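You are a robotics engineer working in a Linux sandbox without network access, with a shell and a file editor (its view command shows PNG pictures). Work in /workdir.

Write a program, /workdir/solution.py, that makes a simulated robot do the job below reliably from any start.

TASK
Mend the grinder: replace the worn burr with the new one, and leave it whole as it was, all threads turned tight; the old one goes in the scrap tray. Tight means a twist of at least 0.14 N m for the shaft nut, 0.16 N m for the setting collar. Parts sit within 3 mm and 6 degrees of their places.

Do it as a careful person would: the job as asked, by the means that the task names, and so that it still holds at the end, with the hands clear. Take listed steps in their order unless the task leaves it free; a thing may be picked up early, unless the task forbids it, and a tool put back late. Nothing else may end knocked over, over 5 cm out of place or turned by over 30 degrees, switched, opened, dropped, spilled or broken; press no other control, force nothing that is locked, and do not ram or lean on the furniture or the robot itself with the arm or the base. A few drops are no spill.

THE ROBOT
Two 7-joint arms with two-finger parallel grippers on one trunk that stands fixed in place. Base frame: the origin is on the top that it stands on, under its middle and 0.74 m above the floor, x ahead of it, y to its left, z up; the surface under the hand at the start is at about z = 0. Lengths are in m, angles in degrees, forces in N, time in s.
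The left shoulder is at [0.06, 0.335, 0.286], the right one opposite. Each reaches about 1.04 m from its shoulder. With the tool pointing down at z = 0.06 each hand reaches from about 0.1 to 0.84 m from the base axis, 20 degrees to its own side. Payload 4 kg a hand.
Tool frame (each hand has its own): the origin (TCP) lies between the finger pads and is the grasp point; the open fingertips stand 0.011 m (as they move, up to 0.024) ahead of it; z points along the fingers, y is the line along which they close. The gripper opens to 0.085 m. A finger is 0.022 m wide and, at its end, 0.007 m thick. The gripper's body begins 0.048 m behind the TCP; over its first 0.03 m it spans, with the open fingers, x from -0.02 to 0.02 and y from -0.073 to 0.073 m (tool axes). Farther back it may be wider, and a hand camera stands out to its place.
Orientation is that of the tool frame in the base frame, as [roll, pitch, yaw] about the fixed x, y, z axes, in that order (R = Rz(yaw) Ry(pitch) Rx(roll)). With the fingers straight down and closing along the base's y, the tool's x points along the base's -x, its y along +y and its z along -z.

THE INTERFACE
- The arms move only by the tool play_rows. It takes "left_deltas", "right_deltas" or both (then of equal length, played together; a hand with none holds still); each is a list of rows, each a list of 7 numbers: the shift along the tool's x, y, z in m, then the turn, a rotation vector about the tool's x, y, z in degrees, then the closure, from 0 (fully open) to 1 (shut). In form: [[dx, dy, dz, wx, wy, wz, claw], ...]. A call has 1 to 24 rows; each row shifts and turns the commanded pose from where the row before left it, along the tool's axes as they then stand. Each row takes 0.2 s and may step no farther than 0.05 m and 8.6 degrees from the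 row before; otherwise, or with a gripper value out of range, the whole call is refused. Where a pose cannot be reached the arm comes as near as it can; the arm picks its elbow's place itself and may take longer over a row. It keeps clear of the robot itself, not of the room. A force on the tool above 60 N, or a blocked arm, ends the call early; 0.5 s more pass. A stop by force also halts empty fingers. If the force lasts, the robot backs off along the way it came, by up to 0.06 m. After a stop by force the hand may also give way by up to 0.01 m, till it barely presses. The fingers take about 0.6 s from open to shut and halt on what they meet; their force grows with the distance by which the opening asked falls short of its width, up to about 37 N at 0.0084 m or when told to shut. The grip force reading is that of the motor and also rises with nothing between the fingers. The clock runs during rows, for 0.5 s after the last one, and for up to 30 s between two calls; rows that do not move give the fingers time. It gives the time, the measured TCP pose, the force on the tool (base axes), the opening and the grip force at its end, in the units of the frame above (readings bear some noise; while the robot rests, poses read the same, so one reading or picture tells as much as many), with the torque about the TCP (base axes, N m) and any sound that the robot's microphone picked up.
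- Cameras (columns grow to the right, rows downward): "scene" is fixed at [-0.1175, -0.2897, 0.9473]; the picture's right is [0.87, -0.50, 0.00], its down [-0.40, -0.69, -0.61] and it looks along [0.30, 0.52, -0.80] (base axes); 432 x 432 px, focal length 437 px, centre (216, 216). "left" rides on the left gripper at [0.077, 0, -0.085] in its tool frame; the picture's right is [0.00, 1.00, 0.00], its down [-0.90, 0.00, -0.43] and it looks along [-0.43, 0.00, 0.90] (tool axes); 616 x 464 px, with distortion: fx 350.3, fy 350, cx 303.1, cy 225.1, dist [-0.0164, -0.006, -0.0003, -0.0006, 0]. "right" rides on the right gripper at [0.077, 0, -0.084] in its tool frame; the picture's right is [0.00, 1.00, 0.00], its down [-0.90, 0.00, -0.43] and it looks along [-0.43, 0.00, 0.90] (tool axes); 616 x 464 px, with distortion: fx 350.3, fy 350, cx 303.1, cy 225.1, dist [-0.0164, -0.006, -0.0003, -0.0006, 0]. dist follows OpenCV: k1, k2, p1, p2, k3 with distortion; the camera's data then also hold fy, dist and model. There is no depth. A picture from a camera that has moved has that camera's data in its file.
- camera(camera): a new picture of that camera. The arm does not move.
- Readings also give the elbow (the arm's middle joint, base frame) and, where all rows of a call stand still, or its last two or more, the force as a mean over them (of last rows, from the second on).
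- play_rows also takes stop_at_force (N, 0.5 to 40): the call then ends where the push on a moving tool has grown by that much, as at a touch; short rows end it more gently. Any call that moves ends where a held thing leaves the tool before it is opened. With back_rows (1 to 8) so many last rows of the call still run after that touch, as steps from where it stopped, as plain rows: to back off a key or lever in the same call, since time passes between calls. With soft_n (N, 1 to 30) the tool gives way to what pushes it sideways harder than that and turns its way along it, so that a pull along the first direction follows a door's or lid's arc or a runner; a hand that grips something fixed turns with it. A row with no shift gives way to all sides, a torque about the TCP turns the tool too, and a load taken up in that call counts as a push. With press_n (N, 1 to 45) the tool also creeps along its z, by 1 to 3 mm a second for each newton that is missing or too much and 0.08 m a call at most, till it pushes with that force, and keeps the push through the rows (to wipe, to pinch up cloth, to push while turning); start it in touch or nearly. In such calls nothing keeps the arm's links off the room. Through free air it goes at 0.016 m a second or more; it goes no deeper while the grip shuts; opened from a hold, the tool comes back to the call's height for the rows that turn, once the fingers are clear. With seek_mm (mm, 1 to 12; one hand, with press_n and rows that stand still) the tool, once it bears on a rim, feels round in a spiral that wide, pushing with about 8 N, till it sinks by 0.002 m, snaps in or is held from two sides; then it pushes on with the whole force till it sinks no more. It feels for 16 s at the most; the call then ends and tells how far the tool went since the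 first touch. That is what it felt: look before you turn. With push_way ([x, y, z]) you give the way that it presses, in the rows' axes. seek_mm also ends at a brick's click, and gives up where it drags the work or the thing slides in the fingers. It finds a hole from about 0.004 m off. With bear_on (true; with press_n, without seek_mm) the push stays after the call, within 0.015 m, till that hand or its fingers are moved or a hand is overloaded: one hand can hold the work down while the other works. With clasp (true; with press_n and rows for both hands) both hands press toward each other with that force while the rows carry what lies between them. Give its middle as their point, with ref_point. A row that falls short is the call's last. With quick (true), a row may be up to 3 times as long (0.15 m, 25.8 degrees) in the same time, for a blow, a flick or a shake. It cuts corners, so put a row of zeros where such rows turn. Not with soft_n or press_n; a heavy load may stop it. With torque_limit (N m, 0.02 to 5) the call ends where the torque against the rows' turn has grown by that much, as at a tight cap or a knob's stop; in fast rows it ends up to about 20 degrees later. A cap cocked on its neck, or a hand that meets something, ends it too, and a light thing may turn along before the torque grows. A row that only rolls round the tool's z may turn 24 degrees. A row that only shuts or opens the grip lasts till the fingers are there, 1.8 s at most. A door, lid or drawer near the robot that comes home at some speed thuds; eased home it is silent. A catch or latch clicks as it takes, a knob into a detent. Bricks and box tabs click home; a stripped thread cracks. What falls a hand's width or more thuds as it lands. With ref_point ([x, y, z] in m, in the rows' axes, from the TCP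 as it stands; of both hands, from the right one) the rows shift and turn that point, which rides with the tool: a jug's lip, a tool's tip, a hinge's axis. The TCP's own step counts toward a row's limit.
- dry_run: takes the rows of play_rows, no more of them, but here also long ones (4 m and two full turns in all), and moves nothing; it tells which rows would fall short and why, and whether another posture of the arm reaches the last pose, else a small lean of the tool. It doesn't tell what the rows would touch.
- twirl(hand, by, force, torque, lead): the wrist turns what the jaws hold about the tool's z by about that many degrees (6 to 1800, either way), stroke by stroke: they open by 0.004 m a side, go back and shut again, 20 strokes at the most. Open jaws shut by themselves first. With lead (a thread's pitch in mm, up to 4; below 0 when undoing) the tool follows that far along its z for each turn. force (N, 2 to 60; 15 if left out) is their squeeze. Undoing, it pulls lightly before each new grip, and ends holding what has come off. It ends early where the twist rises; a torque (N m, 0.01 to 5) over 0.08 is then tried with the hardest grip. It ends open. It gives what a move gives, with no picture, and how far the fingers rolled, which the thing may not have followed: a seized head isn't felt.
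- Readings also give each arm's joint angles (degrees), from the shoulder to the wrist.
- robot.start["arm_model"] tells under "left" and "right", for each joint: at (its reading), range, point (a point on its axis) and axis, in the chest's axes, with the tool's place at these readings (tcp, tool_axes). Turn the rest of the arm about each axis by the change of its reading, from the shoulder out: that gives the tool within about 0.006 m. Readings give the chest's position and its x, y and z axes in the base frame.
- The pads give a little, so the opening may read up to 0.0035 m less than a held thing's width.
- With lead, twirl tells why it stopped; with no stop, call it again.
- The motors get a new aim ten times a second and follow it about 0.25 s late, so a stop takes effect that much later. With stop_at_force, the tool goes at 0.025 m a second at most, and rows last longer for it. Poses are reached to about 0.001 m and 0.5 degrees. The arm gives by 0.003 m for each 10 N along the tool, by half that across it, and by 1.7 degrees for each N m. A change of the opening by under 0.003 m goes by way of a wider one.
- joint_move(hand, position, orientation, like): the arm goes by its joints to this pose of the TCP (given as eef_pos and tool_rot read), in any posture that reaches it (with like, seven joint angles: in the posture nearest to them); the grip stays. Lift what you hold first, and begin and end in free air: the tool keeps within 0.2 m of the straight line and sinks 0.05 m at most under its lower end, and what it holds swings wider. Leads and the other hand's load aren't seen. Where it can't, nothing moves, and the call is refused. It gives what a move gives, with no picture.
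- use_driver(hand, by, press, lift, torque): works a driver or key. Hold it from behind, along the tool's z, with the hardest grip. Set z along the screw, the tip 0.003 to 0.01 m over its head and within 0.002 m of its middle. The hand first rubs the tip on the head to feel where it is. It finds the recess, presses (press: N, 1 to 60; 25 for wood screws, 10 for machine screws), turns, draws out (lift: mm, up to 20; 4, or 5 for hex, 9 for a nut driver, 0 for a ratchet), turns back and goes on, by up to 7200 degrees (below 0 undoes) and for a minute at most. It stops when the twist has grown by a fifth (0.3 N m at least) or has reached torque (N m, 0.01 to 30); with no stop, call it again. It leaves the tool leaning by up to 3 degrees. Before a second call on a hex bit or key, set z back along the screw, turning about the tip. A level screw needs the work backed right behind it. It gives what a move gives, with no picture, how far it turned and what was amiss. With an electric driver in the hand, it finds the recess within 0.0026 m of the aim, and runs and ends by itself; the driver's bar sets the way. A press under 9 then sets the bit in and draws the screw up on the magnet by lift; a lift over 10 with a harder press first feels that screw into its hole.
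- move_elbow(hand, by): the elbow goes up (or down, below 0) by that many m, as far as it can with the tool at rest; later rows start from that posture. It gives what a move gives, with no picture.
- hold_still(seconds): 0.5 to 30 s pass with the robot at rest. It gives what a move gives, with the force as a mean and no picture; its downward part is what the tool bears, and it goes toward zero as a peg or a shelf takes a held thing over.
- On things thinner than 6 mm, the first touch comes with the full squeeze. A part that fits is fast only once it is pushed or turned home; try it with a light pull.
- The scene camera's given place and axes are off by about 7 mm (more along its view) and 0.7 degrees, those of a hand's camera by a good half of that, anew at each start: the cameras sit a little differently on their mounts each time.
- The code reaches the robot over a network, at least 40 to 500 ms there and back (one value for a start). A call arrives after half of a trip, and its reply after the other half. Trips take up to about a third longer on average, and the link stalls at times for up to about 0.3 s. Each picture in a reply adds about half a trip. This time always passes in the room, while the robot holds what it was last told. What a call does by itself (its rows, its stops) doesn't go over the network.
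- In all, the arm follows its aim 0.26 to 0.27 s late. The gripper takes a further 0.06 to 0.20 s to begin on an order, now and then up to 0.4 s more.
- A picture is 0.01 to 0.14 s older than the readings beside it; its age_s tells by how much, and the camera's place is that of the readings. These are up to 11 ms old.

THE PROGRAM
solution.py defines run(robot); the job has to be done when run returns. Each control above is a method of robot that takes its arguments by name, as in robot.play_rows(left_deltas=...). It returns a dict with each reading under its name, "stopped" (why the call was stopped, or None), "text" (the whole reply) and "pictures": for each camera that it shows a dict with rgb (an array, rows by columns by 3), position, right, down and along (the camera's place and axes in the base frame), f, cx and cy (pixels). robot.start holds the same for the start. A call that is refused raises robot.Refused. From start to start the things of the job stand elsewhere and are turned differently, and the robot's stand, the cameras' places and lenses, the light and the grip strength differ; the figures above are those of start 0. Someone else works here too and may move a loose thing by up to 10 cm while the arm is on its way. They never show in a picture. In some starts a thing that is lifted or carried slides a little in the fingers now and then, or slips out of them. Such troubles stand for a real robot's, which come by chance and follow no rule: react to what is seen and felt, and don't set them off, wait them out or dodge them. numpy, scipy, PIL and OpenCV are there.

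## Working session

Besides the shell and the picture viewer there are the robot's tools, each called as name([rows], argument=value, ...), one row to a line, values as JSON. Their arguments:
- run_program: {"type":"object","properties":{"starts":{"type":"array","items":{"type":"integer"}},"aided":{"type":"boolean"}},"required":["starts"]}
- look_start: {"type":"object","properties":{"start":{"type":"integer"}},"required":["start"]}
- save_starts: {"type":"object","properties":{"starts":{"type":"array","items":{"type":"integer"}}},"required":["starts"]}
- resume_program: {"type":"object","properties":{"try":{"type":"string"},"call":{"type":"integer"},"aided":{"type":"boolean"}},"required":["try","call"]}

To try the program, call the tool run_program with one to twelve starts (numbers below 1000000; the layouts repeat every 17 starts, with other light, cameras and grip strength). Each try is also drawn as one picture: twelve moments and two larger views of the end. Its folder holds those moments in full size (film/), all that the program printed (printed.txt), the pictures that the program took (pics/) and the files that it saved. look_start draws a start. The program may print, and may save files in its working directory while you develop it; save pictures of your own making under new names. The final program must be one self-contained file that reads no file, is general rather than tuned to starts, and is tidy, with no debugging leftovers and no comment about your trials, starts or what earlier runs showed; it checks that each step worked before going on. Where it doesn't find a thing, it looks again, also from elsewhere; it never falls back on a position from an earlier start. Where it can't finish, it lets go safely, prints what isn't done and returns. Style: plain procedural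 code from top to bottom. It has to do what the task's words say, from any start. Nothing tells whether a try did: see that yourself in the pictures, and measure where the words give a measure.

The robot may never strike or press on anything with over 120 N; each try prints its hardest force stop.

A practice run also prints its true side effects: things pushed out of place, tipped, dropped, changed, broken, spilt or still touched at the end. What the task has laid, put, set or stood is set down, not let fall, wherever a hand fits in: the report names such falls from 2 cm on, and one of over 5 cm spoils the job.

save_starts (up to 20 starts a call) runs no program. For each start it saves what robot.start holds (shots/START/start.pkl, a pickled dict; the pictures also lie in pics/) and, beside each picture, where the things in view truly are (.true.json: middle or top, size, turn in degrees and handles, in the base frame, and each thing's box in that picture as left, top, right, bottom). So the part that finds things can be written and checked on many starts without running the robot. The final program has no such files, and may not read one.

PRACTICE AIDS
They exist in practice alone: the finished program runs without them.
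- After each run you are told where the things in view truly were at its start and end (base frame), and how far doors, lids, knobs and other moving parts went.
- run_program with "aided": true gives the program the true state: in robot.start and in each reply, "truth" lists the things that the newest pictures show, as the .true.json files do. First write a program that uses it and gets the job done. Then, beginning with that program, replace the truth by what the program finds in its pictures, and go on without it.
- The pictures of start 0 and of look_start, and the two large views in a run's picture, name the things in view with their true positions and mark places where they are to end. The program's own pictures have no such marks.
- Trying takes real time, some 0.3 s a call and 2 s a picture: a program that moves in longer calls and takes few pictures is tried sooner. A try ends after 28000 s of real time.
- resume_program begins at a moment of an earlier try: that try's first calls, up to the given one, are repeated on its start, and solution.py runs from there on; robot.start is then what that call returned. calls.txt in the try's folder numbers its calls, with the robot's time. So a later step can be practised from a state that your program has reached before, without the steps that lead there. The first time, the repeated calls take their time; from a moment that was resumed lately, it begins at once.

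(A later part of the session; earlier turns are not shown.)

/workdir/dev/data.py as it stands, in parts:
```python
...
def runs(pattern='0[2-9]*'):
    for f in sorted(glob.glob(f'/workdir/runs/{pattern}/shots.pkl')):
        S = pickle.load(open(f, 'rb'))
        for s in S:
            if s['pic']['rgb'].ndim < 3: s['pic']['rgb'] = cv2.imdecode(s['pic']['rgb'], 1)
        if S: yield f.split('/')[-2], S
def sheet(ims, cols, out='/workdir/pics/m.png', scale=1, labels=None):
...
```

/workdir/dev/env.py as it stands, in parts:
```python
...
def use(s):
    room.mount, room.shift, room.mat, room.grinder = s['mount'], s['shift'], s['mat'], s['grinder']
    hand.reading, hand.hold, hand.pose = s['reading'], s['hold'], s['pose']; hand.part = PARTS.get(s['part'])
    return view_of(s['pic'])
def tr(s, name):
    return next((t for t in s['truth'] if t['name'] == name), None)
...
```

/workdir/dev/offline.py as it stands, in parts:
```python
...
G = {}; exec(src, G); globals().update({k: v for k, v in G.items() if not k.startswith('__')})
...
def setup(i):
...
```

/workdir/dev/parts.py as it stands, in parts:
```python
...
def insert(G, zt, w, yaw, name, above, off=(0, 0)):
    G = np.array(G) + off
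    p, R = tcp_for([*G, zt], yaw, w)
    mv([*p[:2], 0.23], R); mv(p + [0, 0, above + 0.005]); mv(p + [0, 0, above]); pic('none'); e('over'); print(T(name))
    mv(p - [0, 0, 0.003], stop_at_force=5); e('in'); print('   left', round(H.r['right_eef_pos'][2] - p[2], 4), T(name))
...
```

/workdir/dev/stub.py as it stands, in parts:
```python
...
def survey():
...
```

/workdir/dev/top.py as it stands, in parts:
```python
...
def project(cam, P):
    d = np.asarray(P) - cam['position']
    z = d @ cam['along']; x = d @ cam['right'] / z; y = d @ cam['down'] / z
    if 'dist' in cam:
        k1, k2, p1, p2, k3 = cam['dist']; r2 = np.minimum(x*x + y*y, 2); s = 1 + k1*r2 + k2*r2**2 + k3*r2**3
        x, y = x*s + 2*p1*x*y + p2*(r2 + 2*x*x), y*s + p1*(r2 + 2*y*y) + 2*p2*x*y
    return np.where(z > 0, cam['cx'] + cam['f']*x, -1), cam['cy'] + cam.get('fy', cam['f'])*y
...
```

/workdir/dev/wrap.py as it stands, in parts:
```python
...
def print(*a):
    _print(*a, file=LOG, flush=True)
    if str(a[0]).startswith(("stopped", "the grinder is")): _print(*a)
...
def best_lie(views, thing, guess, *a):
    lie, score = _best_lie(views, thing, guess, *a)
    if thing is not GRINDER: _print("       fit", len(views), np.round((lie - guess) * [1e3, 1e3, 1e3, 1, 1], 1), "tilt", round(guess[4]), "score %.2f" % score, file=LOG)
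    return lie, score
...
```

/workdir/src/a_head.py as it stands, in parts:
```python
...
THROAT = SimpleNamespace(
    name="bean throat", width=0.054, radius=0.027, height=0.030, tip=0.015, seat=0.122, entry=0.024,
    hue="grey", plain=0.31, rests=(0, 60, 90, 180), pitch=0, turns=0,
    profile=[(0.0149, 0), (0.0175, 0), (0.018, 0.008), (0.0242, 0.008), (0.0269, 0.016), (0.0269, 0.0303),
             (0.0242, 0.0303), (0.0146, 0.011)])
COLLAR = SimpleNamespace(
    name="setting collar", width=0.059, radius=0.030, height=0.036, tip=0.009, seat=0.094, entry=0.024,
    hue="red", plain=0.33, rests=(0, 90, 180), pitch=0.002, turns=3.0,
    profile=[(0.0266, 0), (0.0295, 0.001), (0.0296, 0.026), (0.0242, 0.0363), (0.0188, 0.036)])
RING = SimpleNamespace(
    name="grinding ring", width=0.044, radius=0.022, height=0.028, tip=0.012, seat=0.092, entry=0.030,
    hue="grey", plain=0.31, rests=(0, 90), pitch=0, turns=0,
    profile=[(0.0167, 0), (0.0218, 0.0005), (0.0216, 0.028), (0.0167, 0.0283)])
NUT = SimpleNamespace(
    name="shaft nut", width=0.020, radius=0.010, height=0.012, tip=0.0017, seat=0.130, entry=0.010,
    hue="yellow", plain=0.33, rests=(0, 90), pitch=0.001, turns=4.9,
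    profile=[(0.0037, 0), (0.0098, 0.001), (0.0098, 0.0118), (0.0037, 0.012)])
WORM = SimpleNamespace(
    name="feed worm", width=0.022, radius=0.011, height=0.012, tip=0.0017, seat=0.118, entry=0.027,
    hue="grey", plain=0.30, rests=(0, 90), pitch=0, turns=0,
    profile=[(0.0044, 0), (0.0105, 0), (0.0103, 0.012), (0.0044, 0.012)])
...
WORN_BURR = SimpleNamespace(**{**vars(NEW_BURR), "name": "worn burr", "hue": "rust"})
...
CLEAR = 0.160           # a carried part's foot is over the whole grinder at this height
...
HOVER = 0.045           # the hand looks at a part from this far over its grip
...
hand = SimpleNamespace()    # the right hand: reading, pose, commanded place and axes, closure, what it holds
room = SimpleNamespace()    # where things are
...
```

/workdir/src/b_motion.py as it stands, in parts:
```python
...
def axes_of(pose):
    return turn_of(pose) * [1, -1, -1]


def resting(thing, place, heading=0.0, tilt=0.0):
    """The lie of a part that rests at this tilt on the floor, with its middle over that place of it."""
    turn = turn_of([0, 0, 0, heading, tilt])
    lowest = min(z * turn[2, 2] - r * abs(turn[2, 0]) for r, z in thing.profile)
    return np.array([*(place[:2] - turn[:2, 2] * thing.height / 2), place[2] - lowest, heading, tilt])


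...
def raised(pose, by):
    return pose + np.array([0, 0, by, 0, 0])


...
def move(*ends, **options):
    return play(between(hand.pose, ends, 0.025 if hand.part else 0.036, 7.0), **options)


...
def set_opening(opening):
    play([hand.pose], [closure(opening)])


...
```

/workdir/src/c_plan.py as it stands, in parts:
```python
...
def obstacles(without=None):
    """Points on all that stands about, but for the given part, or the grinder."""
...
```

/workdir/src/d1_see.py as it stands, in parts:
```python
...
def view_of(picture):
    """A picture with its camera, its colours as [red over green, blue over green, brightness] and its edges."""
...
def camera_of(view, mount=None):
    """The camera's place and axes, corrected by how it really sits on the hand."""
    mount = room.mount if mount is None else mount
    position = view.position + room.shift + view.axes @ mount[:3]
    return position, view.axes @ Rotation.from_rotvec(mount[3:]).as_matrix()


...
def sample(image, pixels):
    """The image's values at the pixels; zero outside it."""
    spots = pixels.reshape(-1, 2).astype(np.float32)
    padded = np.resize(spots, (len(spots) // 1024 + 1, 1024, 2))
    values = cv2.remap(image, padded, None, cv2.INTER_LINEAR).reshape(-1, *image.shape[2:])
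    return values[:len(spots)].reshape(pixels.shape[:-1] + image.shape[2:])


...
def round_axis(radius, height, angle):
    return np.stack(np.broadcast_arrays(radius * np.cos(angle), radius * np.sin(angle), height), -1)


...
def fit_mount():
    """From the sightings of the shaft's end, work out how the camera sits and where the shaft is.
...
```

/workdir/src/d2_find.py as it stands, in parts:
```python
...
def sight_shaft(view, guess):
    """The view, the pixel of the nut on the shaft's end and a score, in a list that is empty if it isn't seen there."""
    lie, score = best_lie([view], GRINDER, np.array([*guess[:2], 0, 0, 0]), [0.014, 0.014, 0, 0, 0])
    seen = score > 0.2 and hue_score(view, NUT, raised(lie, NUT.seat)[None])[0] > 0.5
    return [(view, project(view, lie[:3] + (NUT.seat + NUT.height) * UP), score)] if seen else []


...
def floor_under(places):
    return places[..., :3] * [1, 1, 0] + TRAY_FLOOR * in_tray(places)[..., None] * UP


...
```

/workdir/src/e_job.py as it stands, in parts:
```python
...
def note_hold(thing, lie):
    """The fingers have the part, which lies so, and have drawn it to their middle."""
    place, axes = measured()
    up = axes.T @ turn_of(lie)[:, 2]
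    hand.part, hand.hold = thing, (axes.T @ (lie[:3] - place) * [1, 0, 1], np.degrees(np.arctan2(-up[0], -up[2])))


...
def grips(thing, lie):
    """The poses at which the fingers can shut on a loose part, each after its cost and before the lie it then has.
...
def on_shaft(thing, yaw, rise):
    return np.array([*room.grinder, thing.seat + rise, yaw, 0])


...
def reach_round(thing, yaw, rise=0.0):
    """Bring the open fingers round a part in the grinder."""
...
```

```bash
cd /workdir && ls runs/042_start610/pics | grep png | tr '\n' ' '; awk '{print $4}' runs/042_start603/calls.txt | sort | uniq -c; sed -n 150,260p runs/042_start603/calls.txt | tr '\n' ';' | cut -c1-3000
```

```text
000_left.png 000_right.png 000_scene.png 010_right.png 014_right.png 017_right.png 021_right.png 024_right.png 040_right.png 044_right.png 048_right.png 064_right.png 070_right.png 121_right.png 126_right.png 139_right.png 144_right.png 202_right.png 207_right.png 222_right.png 227_right.png 243_right.png 244_right.png 249_right.png 253_right.png 261_right.png 270_right.png 274_right.png 287_right.png 293_right.png 297_right.png 305_right.png 359_right.png 363_right.png 375_right.png 383_right.png 387_right.png 396_right.png 437_right.png 442_right.png 452_right.png 459_right.png     199 camera
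    206 dry_run
     13 joint_move
    461 play_rows
150 341.5 s play_rows;151 344.8 s play_rows;152 347.1 s play_rows;153 351.1 s play_rows;154 354.0 s play_rows;155 357.3 s play_rows;156 359.6 s play_rows;157 363.4 s play_rows;158 365.7 s play_rows;159 370.0 s play_rows;160 372.2 s play_rows;161 375.7 s play_rows;162 378.0 s play_rows;163 381.4 s play_rows;164 383.7 s play_rows;165 387.1 s play_rows;166 389.3 s play_rows;167 393.4 s play_rows;168 395.6 s play_rows;169 398.9 s play_rows;170 401.2 s play_rows;171 404.8 s play_rows;172 407.0 s play_rows;173 410.5 s play_rows;174 412.8 s play_rows;175 416.0 s play_rows;176 418.2 s play_rows;177 421.8 s play_rows;178 424.0 s play_rows;179 427.4 s play_rows;180 429.6 s play_rows;181 433.1 s play_rows;182 435.4 s play_rows;183 438.9 s play_rows;184 441.2 s play_rows;185 445.3 s play_rows;186 447.5 s play_rows;187 451.5 s play_rows;188 453.9 s play_rows;189 457.4 s play_rows;190 459.7 s play_rows;191 463.0 s play_rows;192 465.3 s play_rows;193 469.3 s play_rows;194 471.7 s play_rows;195 475.3 s play_rows;196 477.6 s play_rows;197 481.1 s play_rows;198 483.4 s play_rows;199 484.6 s play_rows;200 485.7 s play_rows;201 489.3 s play_rows;202 491.5 s play_rows;203 492.6 s play_rows;204 494.2 s play_rows;205 495.6 s dry_run;206 499.1 s play_rows;207 500.6 s play_rows;208 501.0 s dry_run;209 504.2 s play_rows;210 504.5 s camera;211 505.0 s dry_run;212 507.4 s play_rows;213 507.7 s camera;214 508.2 s dry_run;215 511.8 s play_rows;216 512.1 s camera;217 513.3 s play_rows;218 514.8 s play_rows;219 515.1 s dry_run;220 517.5 s play_rows;221 517.8 s camera;222 518.5 s dry_run;223 520.9 s play_rows;224 521.2 s camera;225 521.7 s dry_run;226 525.5 s play_rows;227 525.9 s camera;228 526.6 s dry_run;229 532.2 s play_rows;230 535.5 s play_rows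;231 535.8 s camera;232 540.2 s play_rows;233 541.3 s play_rows;234 542.8 s play_rows;235 543.2 s dry_run;236 548.8 s play_rows;237 550.8 s play_rows;238 551.1 s camera;239 551.8 s dry_run;240 554.6 s play_rows;241 554.9 s camera;242 555.5 s dry_run;243 559.3 s play_rows;244 559.6 s camera;245 560.2 s dry_run;246 566.0 s play_rows;247 569.2 s play_rows;248 569.6 s camera;249 574.1 s play_rows;250 575.2 s play_rows;251 576.6 s play_rows;252 576.9 s dry_run;253 582.5 s play_rows;254 584.6 s play_rows;255 584.9 s camera;256 585.8 s dry_run;257 589.0 s play_rows;258 589.4 s camera;259 589.9 s dry_run;260 593.5 s play_rows;
```

```bash
cd /workdir && cat > /tmp/sheet.py <<'EOF'
import sys, glob, json, cv2, numpy as np
d, lo, hi, cols, w = sys.argv[1], int(sys.argv[2]), int(sys.argv[3]), int(sys.argv[4]), int(sys.argv[5])
fs = [f for f in sorted(glob.glob(d + '/pics/*_right.png')) if lo <= int(f.split('/')[-1][:-10]) <= hi]
ims = []
for f in fs:
    im = cv2.imread(f); im = (255 * (im / 255) ** 0.75).astype('u1'); im = cv2.resize(im, (w, w * 464 // 616), interpolation=cv2.INTER_AREA)
    cv2.putText(im, f.split('/')[-1][:-10], (3, 14), 0, 0.5, (0, 255, 255), 1); ims.append(im)
while len(ims) % cols: ims.append(np.zeros_like(ims[0]))
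cv2.imwrite(sys.argv[6] if len(sys.argv) > 6 else '/tmp/sheet.png', np.vstack([np.hstack(ims[i:i + cols]) for i in range(0, len(ims), cols)]))
print(len(fs))
EOF
python3 /tmp/sheet.py runs/042_start603 200 400 6 280 /tmp/s603.png; python3 /tmp/sheet.py runs/042_start610 243 249 3 400 /tmp/s610.png
```

```text
37
3
```

View /tmp/s603.png

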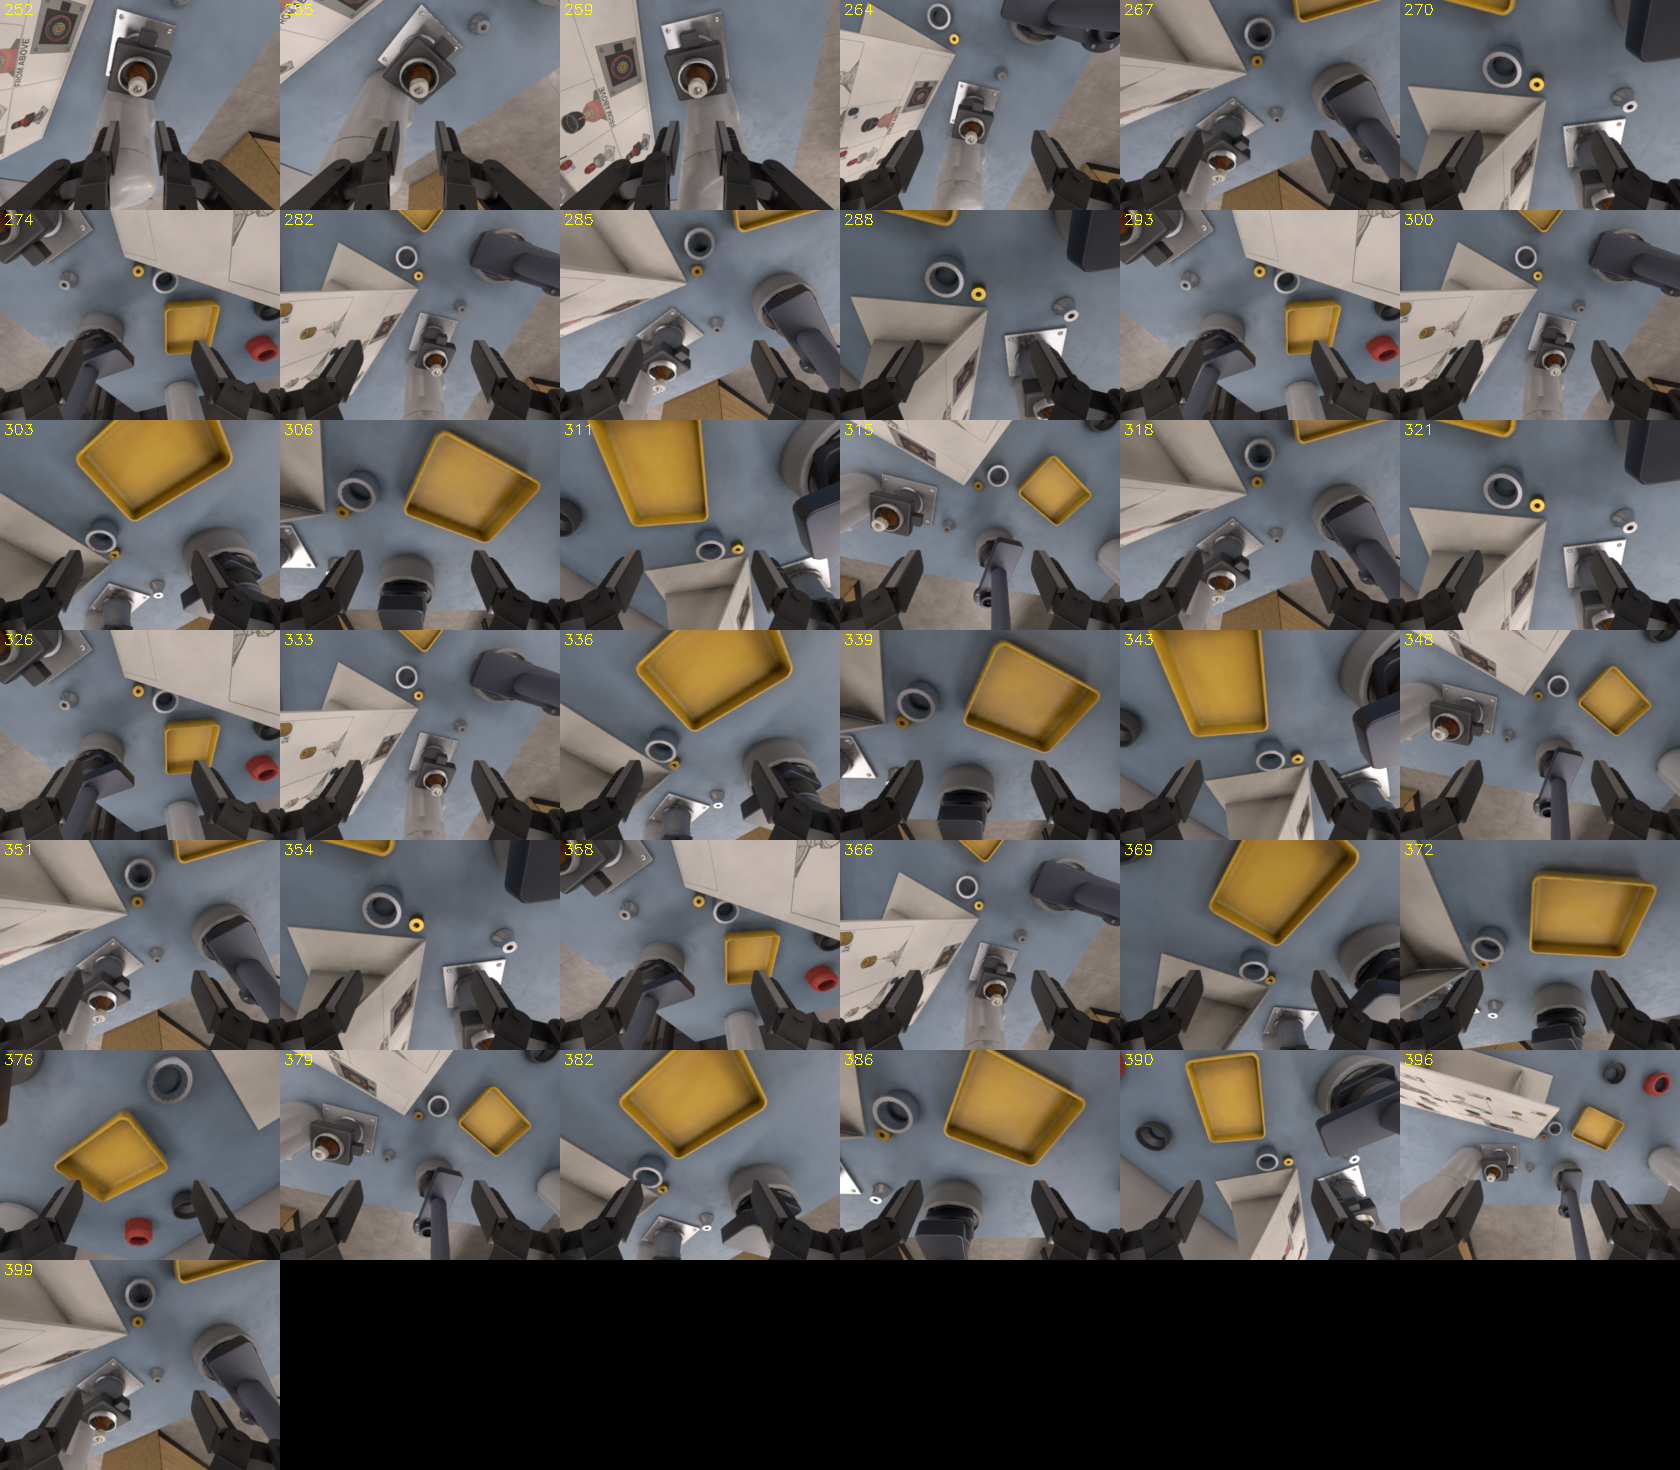

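View /tmp/s610.png

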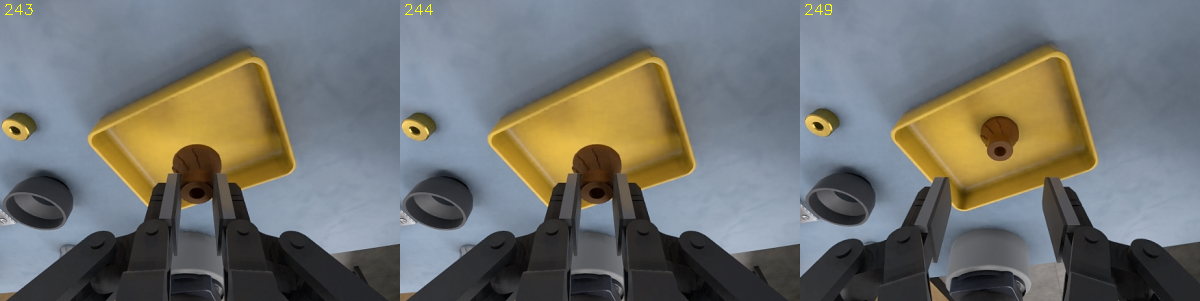

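```bash
cd /workdir && cat > /tmp/t603.py <<'EOF'
import sys; sys.path.insert(0, '/workdir/dev')
import json, glob, numpy as np
from PIL import Image
for f in sorted(glob.glob('/workdir/src/*.py')): exec(compile(open(f).read(), f, 'exec'), globals())
D = '/workdir/runs/042_start603/pics/'
def V(n):
    p = json.load(open(D + '%03d_right.json' % n)); p['rgb'] = np.array(Image.open(D + '%03d_right.png' % n).convert('RGB')); return view_of(p)
ns = sorted(int(f.split('/')[-1][:-10]) for f in glob.glob(D + '*_right.png'))[1:]
room.grinder, room.leaflet, room.tray, room.wall = None, None, None, np.inf
room.loose, room.doubts, room.felt, room.mount, room.shift = {}, [], [], np.zeros(6), np.zeros(3)
def look_round(l):
    vs = []
    for n in ns[:8]: vs.append(V(n)); yield vs
go = lambda *a: None
hand.pose = np.zeros(5); hand.part = None
survey(); print(ns[:12], room.grinder, room.tray, room.leaflet, room.wall)
room.sightings += [s for n in ns[5:8] for s in sight_shaft(V(n), room.grinder)]; print(fit_mount(), room.grinder)
room.shift = np.array([*([0.064, 0.23] - room.grinder), 0]); room.grinder = np.array([0.064, 0.23]); room.middle = -75
for th, p in ((RING, (0.174, 0.05)), (THROAT, (0.324, -0.1)), (COLLAR, (0.3, -0.226))): room.loose[th.name] = th, resting(th, np.array([*p, 0]))
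if __name__ == '__main__':
    place = np.array([0.141, 0.083, 0])
    print([ (best_lie([V(n) for n in (267, 270, 274)], NUT, resting(NUT, place, 0, t), [0.014, 0.014, 0, 180 * (t > 0), 0])) for t in NUT.rests])
    lie = resting(NUT, place); room.loose[NUT.name] = NUT, lie
    g = sorted(grips(NUT, lie), key=lambda c: c[0]); print(len(g), [(round(c[0], 2), c[1][3:].round()) for c in g[:6]])
    del room.loose[RING.name]
    g = sorted(grips(NUT, lie), key=lambda c: c[0]); print('no ring', len(g), [(round(c[0], 2), c[1][3:].round()) for c in g[:6]])
EOF
python3 /tmp/t603.py
```

```text
[9, 13, 17, 21, 24, 36, 40, 43, 58, 64, 135, 140] [0.06340751 0.22918254] [ 0.17 -0.08 66.  ] [  0.185   0.315 -16.5  ] 0.445
0.23780526142417102 [0.06302385 0.22989489]
[(array([0.14105475, 0.08262155, 0.        , 0.        , 0.        ]), np.float64(0.6472182054555464)), (array([ 1.40893412e-01,  8.76836648e-02,  9.80000000e-03, -8.83008101e+01,
        9.00000000e+01]), np.float64(0.2102647566000105))]
17 [(np.float64(0.32), array([-60.,  30.])), (np.float64(0.47), array([120., -30.])), (np.float64(inf), array([-180.,   20.])), (np.float64(inf), array([-105.,    0.])), (np.float64(inf), array([-90.,  10.])), (np.float64(inf), array([-75.,  20.]))]
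no ring 36 [(np.float64(0.12), array([-90.,  10.])), (np.float64(0.15), array([-105.,   10.])), (np.float64(0.24), array([-75.,  30.])), (np.float64(0.25), array([-75.,  20.])), (np.float64(0.26), array([-90.,  20.])), (np.float64(0.27), array([-60.,  30.]))]
```

```bash
cd /workdir && nproc && cat > /tmp/nogrip.py <<'EOF'
import sys; sys.path.insert(0, '/workdir/dev')
import os; os.chdir('/workdir')
from offline import *
import offline
from multiprocessing import Pool
def has(th, lie, gap, drop=()):
    old = dict(room.loose); G['GAP'] = gap
    for d in drop: room.loose.pop(d, None)
    room.loose[th.name] = th, lie
    n = sum(c[0] < np.inf for c in grips(th, lie))
    room.loose = old; G['GAP'] = 0.02
    return n
def one(i):
    try: setup(i)
    except KeyError: return []
    rng = np.random.default_rng(i); out = []
    for th in (THROAT, COLLAR, RING, NUT, WORM, WORN_BURR):
        CARRY.clear()
        G['CUR'] = th; reach_round(th, room.middle); set_opening(0); note_hold(th, on_shaft(th, 0, 0)); move(raised(hand.pose, (CLEAR - th.seat)))
        (scrap if th is WORN_BURR else park)(th)
        path = np.array([p for p in CARRY if np.isfinite(p[0])]); keep = room.loose.pop(th.name)
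        flat = cKDTree(obstacles().data[obstacles().data[:, 2] < 0.03][:, :2]); n = 0
        while n < 8:
            p = path[rng.integers(len(path))]; p = np.array([*(p[:2] + rng.normal(0, 0.012 + 0.2 * p[2], 2)), 0])
            if flat.query(p[:2])[0] < th.radius + 0.001 or np.linalg.norm(p[:2] - room.grinder) < 0.055: continue
            n += 1
            lie = resting(th, floor_under(p), rng.uniform(0, 360), 0) if rng.random() < 0.6 else resting(th, floor_under(p), rng.uniform(0, 360), th.rests[1])
            a = has(th, lie, 0.02); r = [a]
            if a < 3: r += [has(th, lie, 0.01), has(th, lie, 0.02, list(room.loose)), has(th, lie, 0.01, list(room.loose))]
            out.append((i, th.name, p[:2].round(3).tolist(), lie[4], r, (p[:2] - room.grinder).round(3).tolist()))
        room.loose[th.name] = keep
    return out
if __name__ == '__main__':
    with Pool(min(os.cpu_count(), 8)) as P: R = [r for o in P.map(one, range(17)) for r in o]
    import pickle; pickle.dump(R, open('/tmp/nogrip.pkl', 'wb'))
    bad = [r for r in R if r[4][0] == 0]
    print(len(R), 'none', len(bad), 'narrow helps', sum(r[4][1] > 0 for r in bad), 'room helps', sum(r[4][2] > 0 for r in bad), 'both', sum(r[4][3] > 0 for r in bad))
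EOF
OMP_NUM_THREADS=1 OPENBLAS_NUM_THREADS=1 timeout 560 python3 /tmp/nogrip.py
```

```text
2
768 none 28 narrow helps 5 room helps 7 both 11
```

```bash
cd /workdir && python3 -c "
import pickle
R = pickle.load(open('/tmp/nogrip.pkl','rb'))
for r in R:
    if r[4][0] == 0: print(r)
print(sum(0 < r[4][0] < 3 for r in R))
"; diff <(cat src/a_head.py src/b_motion.py src/c_plan.py src/d1_see.py src/d2_find.py src/e_job.py) solution.py && echo same; mkdir -p old && cp -r src old/src_v4 && cp solution.py old/solution_v4.py
```

```text
(0, 'shaft nut', [0.156, 0.312], np.float64(90.0), [np.int64(0), np.int64(0), np.int64(0), np.int64(0)], [-0.008, 0.082])
(1, 'shaft nut', [0.168, 0.082], np.float64(0.0), [0, 0, np.int64(111), np.int64(111)], [0.004, -0.148])
(1, 'worn burr', [0.078, 0.328], np.float64(107.0), [0, 0, 0, 0], [-0.086, 0.098])
(2, 'shaft nut', [0.183, 0.234], np.float64(0.0), [0, 0, 0, 0], [0.069, 0.004])
(2, 'worn burr', [0.165, -0.027], np.float64(107.0), [np.int64(0), np.int64(0), np.int64(0), np.int64(0)], [0.051, -0.257])
(4, 'bean throat', [0.078, 0.212], np.float64(60.0), [np.int64(0), np.int64(0), np.int64(0), np.int64(0)], [0.014, 0.082])
(4, 'setting collar', [0.19, -0.127], np.float64(0.0), [np.int64(0), np.int64(0), np.int64(0), np.int64(0)], [0.126, -0.257])
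(4, 'shaft nut', [0.131, 0.066], np.float64(0.0), [np.int64(0), np.int64(2), np.int64(28), np.int64(28)], [0.067, -0.064])
(5, 'shaft nut', [0.063, 0.13], np.float64(0.0), [np.int64(0), np.int64(0), np.int64(0), np.int64(0)], [-0.051, -0.05])
(6, 'worn burr', [0.199, -0.076], np.float64(0.0), [np.int64(0), np.int64(0), np.int64(0), np.int64(0)], [0.035, -0.306])
(7, 'setting collar', [0.171, -0.162], np.float64(0.0), [np.int64(0), np.int64(3), np.int64(0), np.int64(3)], [0.107, -0.292])
(7, 'shaft nut', [0.229, -0.143], np.float64(0.0), [np.int64(0), np.int64(0), np.int64(0), np.int64(0)], [0.165, -0.273])
(7, 'worn burr', [0.189, -0.166], np.float64(107.0), [np.int64(0), np.int64(1), np.int64(0), np.int64(1)], [0.125, -0.296])
(7, 'worn burr', [0.071, 0.042], np.float64(0.0), [np.int64(0), np.int64(0), np.int64(0), np.int64(0)], [0.007, -0.088])
(8, 'grinding ring', [0.119, 0.17], np.float64(90.0), [np.int64(0), np.int64(1), np.int64(0), np.int64(1)], [0.055, -0.06])
(8, 'worn burr', [0.003, 0.273], np.float64(0.0), [np.int64(0), np.int64(2), np.int64(0), np.int64(2)], [-0.061, 0.043])
(9, 'shaft nut', [0.208, 0.176], np.float64(0.0), [np.int64(0), np.int64(0), np.int64(9), np.int64(9)], [0.044, -0.054])
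(9, 'shaft nut', [0.14, 0.167], np.float64(0.0), [0, 0, np.int64(2), np.int64(2)], [-0.024, -0.063])
(9, 'feed worm', [0.058, 0.265], np.float64(0.0), [np.int64(0), np.int64(0), np.int64(0), np.int64(0)], [-0.106, 0.035])
(9, 'feed worm', [0.116, 0.279], np.float64(90.0), [0, 0, 0, 0], [-0.048, 0.049])
(10, 'shaft nut', [0.155, 0.299], np.float64(0.0), [np.int64(0), np.int64(0), np.int64(0), np.int64(0)], [-0.009, 0.069])
(12, 'shaft nut', [0.16, 0.078], np.float64(0.0), [0, 0, np.int64(106), np.int64(106)], [-0.004, -0.152])
(12, 'feed worm', [0.144, 0.061], np.float64(90.0), [0, 0, np.int64(197), np.int64(199)], [-0.02, -0.169])
(13, 'grinding ring', [0.131, 0.311], np.float64(90.0), [np.int64(0), np.int64(0), np.int64(0), np.int64(0)], [0.017, 0.081])
(13, 'feed worm', [0.07, 0.312], np.float64(0.0), [0, 0, 0, 0], [-0.044, 0.082])
(13, 'worn burr', [0.12, -0.082], np.float64(107.0), [np.int64(0), np.int64(0), np.int64(0), np.int64(0)], [0.006, -0.312])
(15, 'shaft nut', [0.147, 0.116], np.float64(0.0), [0, 0, np.int64(69), np.int64(71)], [-0.017, -0.114])
(15, 'worn burr', [0.247, 0.195], np.float64(107.0), [np.int64(0), np.int64(0), np.int64(0), np.int64(0)], [0.083, -0.035])
27
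same
```

```bash
cd /workdir && cat dev/data.py dev/ed.py; sed -n '/^def _note/,$p' dev/wrap.py; cat dev/inject.py; cat /tmp/cfg.py; ls runs | cut -c1-3 | uniq -c | tail -12
```

```text
import glob, pickle, numpy as np, cv2
def runs(pattern='0[2-9]*'):
    for f in sorted(glob.glob(f'/workdir/runs/{pattern}/shots.pkl')):
        S = pickle.load(open(f, 'rb'))
        for s in S:
            if s['pic']['rgb'].ndim < 3: s['pic']['rgb'] = cv2.imdecode(s['pic']['rgb'], 1)
        if S: yield f.split('/')[-2], S
def sheet(ims, cols, out='/workdir/pics/m.png', scale=1, labels=None):
    ims = [cv2.resize(np.ascontiguousarray(i), None, fx=scale, fy=scale, interpolation=cv2.INTER_AREA if scale < 1 else cv2.INTER_CUBIC) for i in ims]
    H, W = max(i.shape[0] for i in ims), max(i.shape[1] for i in ims)
    M = np.zeros((H * ((len(ims) + cols - 1) // cols), W * cols, 3), 'u1')
    for k, i in enumerate(ims):
        if i.ndim == 2: i = np.dstack([i] * 3)
        i = i.copy()
        if labels: cv2.putText(i, str(labels[k]), (2, 11), 0, 0.4, (255, 255, 0), 1)
        M[k // cols * H:k // cols * H + i.shape[0], k % cols * W:k % cols * W + i.shape[1]] = i
    cv2.imwrite(out, M[..., ::-1])
def sub(path, old, new, count=1):
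    s = open(path).read(); assert s.count(old) >= 1, (path, old); open(path, 'w').write(s.replace(old, new, count))
def cut(path, a, b, new):
    s = open(path).read(); i = s.index(a); j = s.index(b, i) if b else len(s); open(path, 'w').write(s[:i] + new + s[j:])
A, B, C, D1, D2, E = ['/workdir/src/' + f + '.py' for f in ('a_head', 'b_motion', 'c_plan', 'd1_see', 'd2_find', 'e_job')]
def _note(fn):
    def f(*a):
        r = fn(*a); _print("    >>", fn.__name__, np.round(r * 1.0, 4) if r is not None else None, np.round(hand.hold[0], 4) if hand.part else "", np.round(hand.hold[1], 1) if hand.part else "", np.round(room.loose[a[0].name][1], 4) if fn.__name__ == "confirm" and r else "", file=LOG, flush=True); return r
    return f
confirm, look_at_hold, rise_on_shaft, screw_on, lower_in, fit_mount, spot_part, spot_tray, spot_leaflet, set_down, pick_up = map(_note, (confirm, look_at_hold, rise_on_shaft, screw_on, lower_in, fit_mount, spot_part, spot_tray, spot_leaflet, set_down, pick_up))
_best_lie = best_lie
def best_lie(views, thing, guess, *a):
    lie, score = _best_lie(views, thing, guess, *a)
    if thing is not GRINDER: _print("       fit", len(views), np.round((lie - guess) * [1e3, 1e3, 1e3, 1, 1], 1), "tilt", round(guess[4]), "score %.2f" % score, file=LOG)
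    return lie, score
_run = run
def run(r):
    try: _run(Proxy(r))
    finally:
        print("end t", hand.reading["t"], "calls", robot.n, "strokes", getattr(room, "low", None), getattr(room, "high", None), "axis", room.grinder)
        for s in SHOTS: s["pic"] = dict(s["pic"], rgb=cv2.imencode(".jpg", s["pic"]["rgb"], [1, 97])[1])
        pickle.dump(SHOTS, open("shots.pkl", "wb"))
_unwind = unwind
def unwind():
    _print("UNWIND", [round(a) for a in hand.reading["right_joint angles"]], hand.part and hand.part.name, file=LOG); _unwind(); _print("UNWOUND", [round(a) for a in hand.reading["right_joint angles"]], hand.reading["stopped"], file=LOG)


# ---- test: let parts fall on purpose while they are carried
DROPPED = set()
RNG = []
_go = go
def go(*ends):
    if not RNG: RNG.append(np.random.default_rng(int(abs(hand.reading["right_eef_pos"][0]) * 1e4) + SEED))
    rng = RNG[0]
    caller = traceback.extract_stack()[-2].name
    key = hand.part and (hand.part.name, caller)
    if hand.part and caller in ("park", "scrap", "travel") and key not in DROPPED:
        DROPPED.add(key)
        if rng.random() < CHANCE:
            poses = between(hand.pose, ends, 0.025, 7.0)
            far = np.array([np.linalg.norm(p[:2] - room.grinder) for p in poses])
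            ok = np.flatnonzero((far >= NEAR[0]) & (far <= NEAR[1]))
            if len(ok):
                k = rng.choice(ok); thing = hand.part
                if k: play(poses[:k])
                rest = poses[k:k + 3]; rest += rest[-1:] * (6 - len(rest))
                if rng.random() < TILT and poses[k][2] > 0.09 and far[k] > 0.1:
                    lean = rng.choice([-1, 1]) * rng.uniform(30, 55)
                    tilted = poses[k] + [0, 0, 0, 0, lean]
                    if clearance(tilted[None], 0.085, obstacles())[0] > 0.01: move(tilted); rest = [tilted] * 6
                play(rest, [closure(thing.width + 0.01)] * 6)
                move(np.array([*hand.pose[:4], LEAN])); set_opening(0)
                robot.hold_still(seconds=0.5)
                _print("DROP", thing.name, caller, np.round(poses[k][:3], 3), "off axis", round(far[k], 3), file=LOG)
                take_measured_pose(); check_hold()
    _go(*ends)
SEED, CHANCE, NEAR, TILT = 9, 0.25, (0.1, 1.0), 0.4
      6 031
      1 032
      2 033
      8 034
      2 035
     12 036
     12 037
     12 038
     12 039
      5 040
     12 041
     12 042
```

```bash
cd /workdir && cat > /tmp/teeth.py <<'EOF'
import sys; sys.path.insert(0, '/workdir/dev')
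from env import *
def ripple(view, lie):
    away = lie[:3] - camera_of(view)[0]
    angles, heights = np.radians(np.arange(-60, 61, 2)), np.linspace(0.021, 0.0275, 14)[:, None]
    wall = lie[:3] + round_axis(0.0115 + 0.19 * heights, heights, angles + np.arctan2(away[1], away[0]))
    shades = sample(view.colour, project(view, wall))[..., 2]
    window = np.hanning(len(angles))
    ripples = (shades - cv2.GaussianBlur(shades, (0, 0), 5, sigmaY=0.1)) @ (window * np.exp(18j * angles))
    return np.sqrt(np.mean(np.abs(ripples) ** 2)) / window.sum()
out = []
for n, S in runs('0[34][0-9]*'):
    if int(n[:3]) < 36: continue
    for s in S:
        if 'confirm' in s['tag'] and s.get('watch') == 'grinding ring':
            v = use(s); p = s['pose']; tcp = p[:3] + axes_of(p)[:, 2] * HOVER
            lie, sc = best_lie([v], RING, np.array([*tcp[:2], 0, 0, 0]), [0.012, 0.012, 0, 0, 0])
            t = tr(s, 'grinding ring')
            if sc > 0.2: out.append((round(ripple(v, lie), 4), n[:3] + n[-4:], s['n'], t and t.get('tilt'), round(p[4]), round(sc, 2)))
out.sort()
print(len(out)); [print(o) for o in out[:32]]; print(np.percentile([o[0] for o in out], [25, 50, 75]))
print([o for o in out if o[3] and o[3] > 20])
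EOF
python3 /tmp/teeth.py
```

```text
85
(np.float64(0.002), '041t531', 725, 180, 30, np.float64(0.55))
(np.float64(0.0021), '041t531', 363, None, 30, np.float64(0.54))
(np.float64(0.0022), '041t530', 681, 180, -60, np.float64(0.56))
(np.float64(0.0022), '041t531', 872, 180, 30, np.float64(0.51))
(np.float64(0.0022), '041t531', 1017, 180, 30, np.float64(0.53))
(np.float64(0.0022), '041t531', 1398, 180, 30, np.float64(0.54))
(np.float64(0.0023), '041t531', 504, 180, 30, np.float64(0.52))
(np.float64(0.0023), '041t537', 610, 180, -60, np.float64(0.53))
(np.float64(0.0026), '041t531', 1304, 180, -60, np.float64(0.53))
(np.float64(0.0026), '041t539', 505, 180, -60, np.float64(0.58))
(np.float64(0.0027), '041t531', 574, None, 30, np.float64(0.55))
(np.float64(0.0027), '041t531', 800, 180, 30, np.float64(0.53))
(np.float64(0.0027), '041t537', 614, 180, 10, np.float64(0.54))
(np.float64(0.0028), '041t531', 946, 180, 30, np.float64(0.52))
(np.float64(0.0029), '041t531', 202, 180, -60, np.float64(0.54))
(np.float64(0.0029), '041t531', 292, 180, 30, np.float64(0.53))
(np.float64(0.0031), '041t531', 1175, 180, -60, np.float64(0.53))
(np.float64(0.0033), '041t531', 1102, 180, 30, np.float64(0.54))
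(np.float64(0.0036), '041t531', 434, None, 30, np.float64(0.52))
(np.float64(0.0036), '041t531', 654, None, 30, np.float64(0.53))
(np.float64(0.0042), '041t537', 528, None, 30, np.float64(0.6))
(np.float64(0.0116), '041t536', 540, 0, 10, np.float64(0.57))
(np.float64(0.012), '041t535', 621, 0, 10, np.float64(0.64))
(np.float64(0.0142), '041t530', 255, 0, 10, np.float64(0.68))
(np.float64(0.0146), '041t523', 529, 0, 10, np.float64(0.59))
(np.float64(0.0147), '041t533', 159, 0, 10, np.float64(0.59))
(np.float64(0.015), '041t538', 113, 0, 10, np.float64(0.62))
(np.float64(0.0155), '038t501', 136, None, 10, np.float64(0.68))
(np.float64(0.0155), '041t536', 515, 0, 10, np.float64(0.47))
(np.float64(0.0166), '041t523', 147, 0, 10, np.float64(0.58))
(np.float64(0.0168), '038t502', 318, None, 10, np.float64(0.51))
(np.float64(0.0174), '041t535', 173, 0, 10, np.float64(0.64))
[0.0116 0.02   0.023 ]
[(np.float64(0.002), '041t531', 725, 180, 30, np.float64(0.55)), (np.float64(0.0022), '041t530', 681, 180, -60, np.float64(0.56)), (np.float64(0.0022), '041t531', 872, 180, 30, np.float64(0.51)), (np.float64(0.0022), '041t531', 1017, 180, 30, np.float64(0.53)), (np.float64(0.0022), '041t531', 1398, 180, 30, np.float64(0.54)), (np.float64(0.0023), '041t531', 504, 180, 30, np.float64(0.52)), (np.float64(0.0023), '041t537', 610, 180, -60, np.float64(0.53)), (np.float64(0.0026), '041t531', 1304, 180, -60, np.float64(0.53)), (np.float64(0.0026), '041t539', 505, 180, -60, np.float64(0.58)), (np.float64(0.0027), '041t531', 800, 180, 30, np.float64(0.53)), (np.float64(0.0027), '041t537', 614, 180, 10, np.float64(0.54)), (np.float64(0.0028), '041t531', 946, 180, 30, np.float64(0.52)), (np.float64(0.0029), '041t531', 202, 180, -60, np.float64(0.54)), (np.float64(0.0029), '041t531', 292, 180, 30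, np.float64(0.53)), (np.float64(0.0031), '041t531', 1175, 180, -60, np.float64(0.53)), (np.float64(0.0033), '041t531', 1102, 180, 30, np.float64(0.54))]
```

```bash
cd /workdir && cat dev/rec.py | head -40; python3 dev/rec.py '041_start531' 2>/dev/null | cut -c1-900 | head -20
```

```text
import sys,re,glob,ast
import numpy as np
for d in [p for a in sys.argv[1:] for p in sorted(glob.glob(f'/workdir/runs/{a}'))]:
    print('####',d.split('/')[-1]); T=None; fits=[]; line=''; dry=0; act=False; prev=''
    def flush():
        global line
        if line: print(line)
        line=''
    for l in open(d+'/log.txt'):
        l=l.rstrip()
        if l.startswith('=='): flush(); act=False; name=l.split(' call')[0].split()[-1]; T=None
        m=re.search(r"\[\('[^']*', (\[[^\]]*\]), ([-\d.]+), (\d+)\)\]",l)
        if m: T=(ast.literal_eval(m[1]),int(m[3]))
        if l.startswith('DROP') or 'left the tool' in l: flush(); line=name+(' DROP z%s r%s'%(l.split(']')[0].split()[-1],l.split()[-1]) if l.startswith('DROP') else ' SLIP')+':'; act=True; T=None
        if 'fall short' in l: dry+=1
        if l.startswith('       fit 3') or l.startswith('       fit 2'): fits.append(float(l.split()[-1]))
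        if '>> examine' in l:
            if not line: line=name+':'
            act=True
            if float(l.split()[2])>0.2:
                v=np.array(ast.literal_eval('['+l.split('[')[-1])); h={'throat':.03,'collar':.036,'ring':.028,'nut':.012,'worm':.012,'burr':.026}[name]
                a=np.radians(v[3:]); c=v[:2]+h/2*np.sin(a[1])*np.array([np.cos(a[0]),np.sin(a[0])])
                err=np.linalg.norm(c-T[0][:2])*1e3 if T else 999
                line+=' [%s t%d/%s e%.0f %s]'%('OK' if err<10 else 'FALSE',v[4],T and T[1],err,'/'.join('%.2f'%f for f in fits).replace('0.','.'))
            else: line+=' no(%s)'%('%.2f'%max(fits) if fits else '-')
            fits=[]
        if act and '>> confirm 0' in l: line+=' unseen'
        if act and 'pick_up/set_opening' in l and 'feel' in prev: p=re.search(r'\] \[(.*?)\].* w (\S+)',l); line+=' grip(l%.0f w%.0f)'%(float(p[1].split(',')[1]),float(p[2])*1e3)
        if act and '>> pick_up' in l: line+=' picked' if 'pick_up 1' in l else ' miss'
        if act and '>> set_down' in l: line+=' set->t%s'%(T and T[1]) if 'set_down 1' in l else ' blocked'
        if '>> rise_on_shaft' in l and act and 'None' not in l: line+=' shaft'+l.split()[2]
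        if l.startswith('STUCK'): line+=' !!'+l[5:]+' '+str(T)
        if l.startswith('stopped:'): line+=' FAILED'
        if l[:1].isdigit(): prev='feel' if 'pick_up/settle' in l else ''
    flush(); print('   dry fails',dry)
#### 041_start531
throat DROP z0.162 r0.105: [OK t0/0 e1 .63/.25/.16/.21/.63] grip(l10 w54) picked set->t0
ring DROP z0.161 r0.128: [OK t90/90 e1 .15/.40/.20] grip(l30 w43) picked set->t180 [OK t180/180 e0 .57/.13/.58] miss [OK t180/180 e0 .60/.14/.61] grip(l30 w44) picked unseen set->t90 [OK t90/90 e1 .16/.44/.21] grip(l-59 w44) picked set->t180 [OK t180/180 e0 .62/.13/.63] grip(l30 w44) picked unseen set->t90 [OK t90/90 e1 .16/.43/.21] grip(l-60 w43) picked set->t180 [OK t180/180 e0 .63/.14/.63] grip(l30 w44) picked unseen set->t90 [OK t90/90 e1 .17/.43/.22] grip(l-60 w44) picked set->t180 [OK t180/180 e0 .63/.14/.64] grip(l30 w43) picked unseen set->t90 [OK t90/90 e1 .15/.44/.22] grip(l-60 w43) picked set->t180 [OK t180/180 e1 .62/.14/.63] grip(l30 w44) picked unseen set->t90 [OK t90/90 e1 .15/.45/.22] grip(l-60 w43) picked set->t180 !! the grinding ring could not be picked up ([0.099, -0.05, 0.015], 180) [OK t180/180 e1 .62/.14/.63] grip(l30 w44) picked unseen set->t90 [OK t90/90 e1 .15/.
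ring SLIP: [OK t180/180 e1 .58/.13/.59] grip(l-60 w44) picked unseen set->t90 [OK t90/90 e1 .18/.40/.21] grip(l30 w43) picked set->t180 [OK t180/180 e0 .58/.13/.59] grip(l20 w44) picked unseen set->t90 [OK t90/90 e1 ] [OK t90/90 e0 .14/.40/.19] grip(l-60 w44) picked set->t180 [OK t180/180 e1 .63/.14/.64] grip(l30 w44) picked
ring SLIP: [OK t0/0 e0 .67/.19/.67] grip(l10 w43) picked blocked
ring SLIP: [OK t0/0 e1 .67/.16/.67] grip(l10 w44) picked blocked set->t0
worm DROP z0.113 r0.184: no(-) [FALSE t0/None e999 .30/.24/.31] miss no(-) no(-) no(0.12) no(0.13) no(0.11) no(-) no(0.12) no(0.13) no(-) no(0.10) !! the feed worm is nowhere to be seen None no(-) no(0.05) no(-) no(0.11) no(-) no(0.09) no(-) no(-) no(-) no(0.12) !! the feed worm is nowhere to be seen None no(-) no(-) no(-) no(0.05) no(-) no(0.11) no(0.13) no(-) no(-) no(0.09) !! the feed worm is nowhere to be seen None FAILED
   dry fails 56
```

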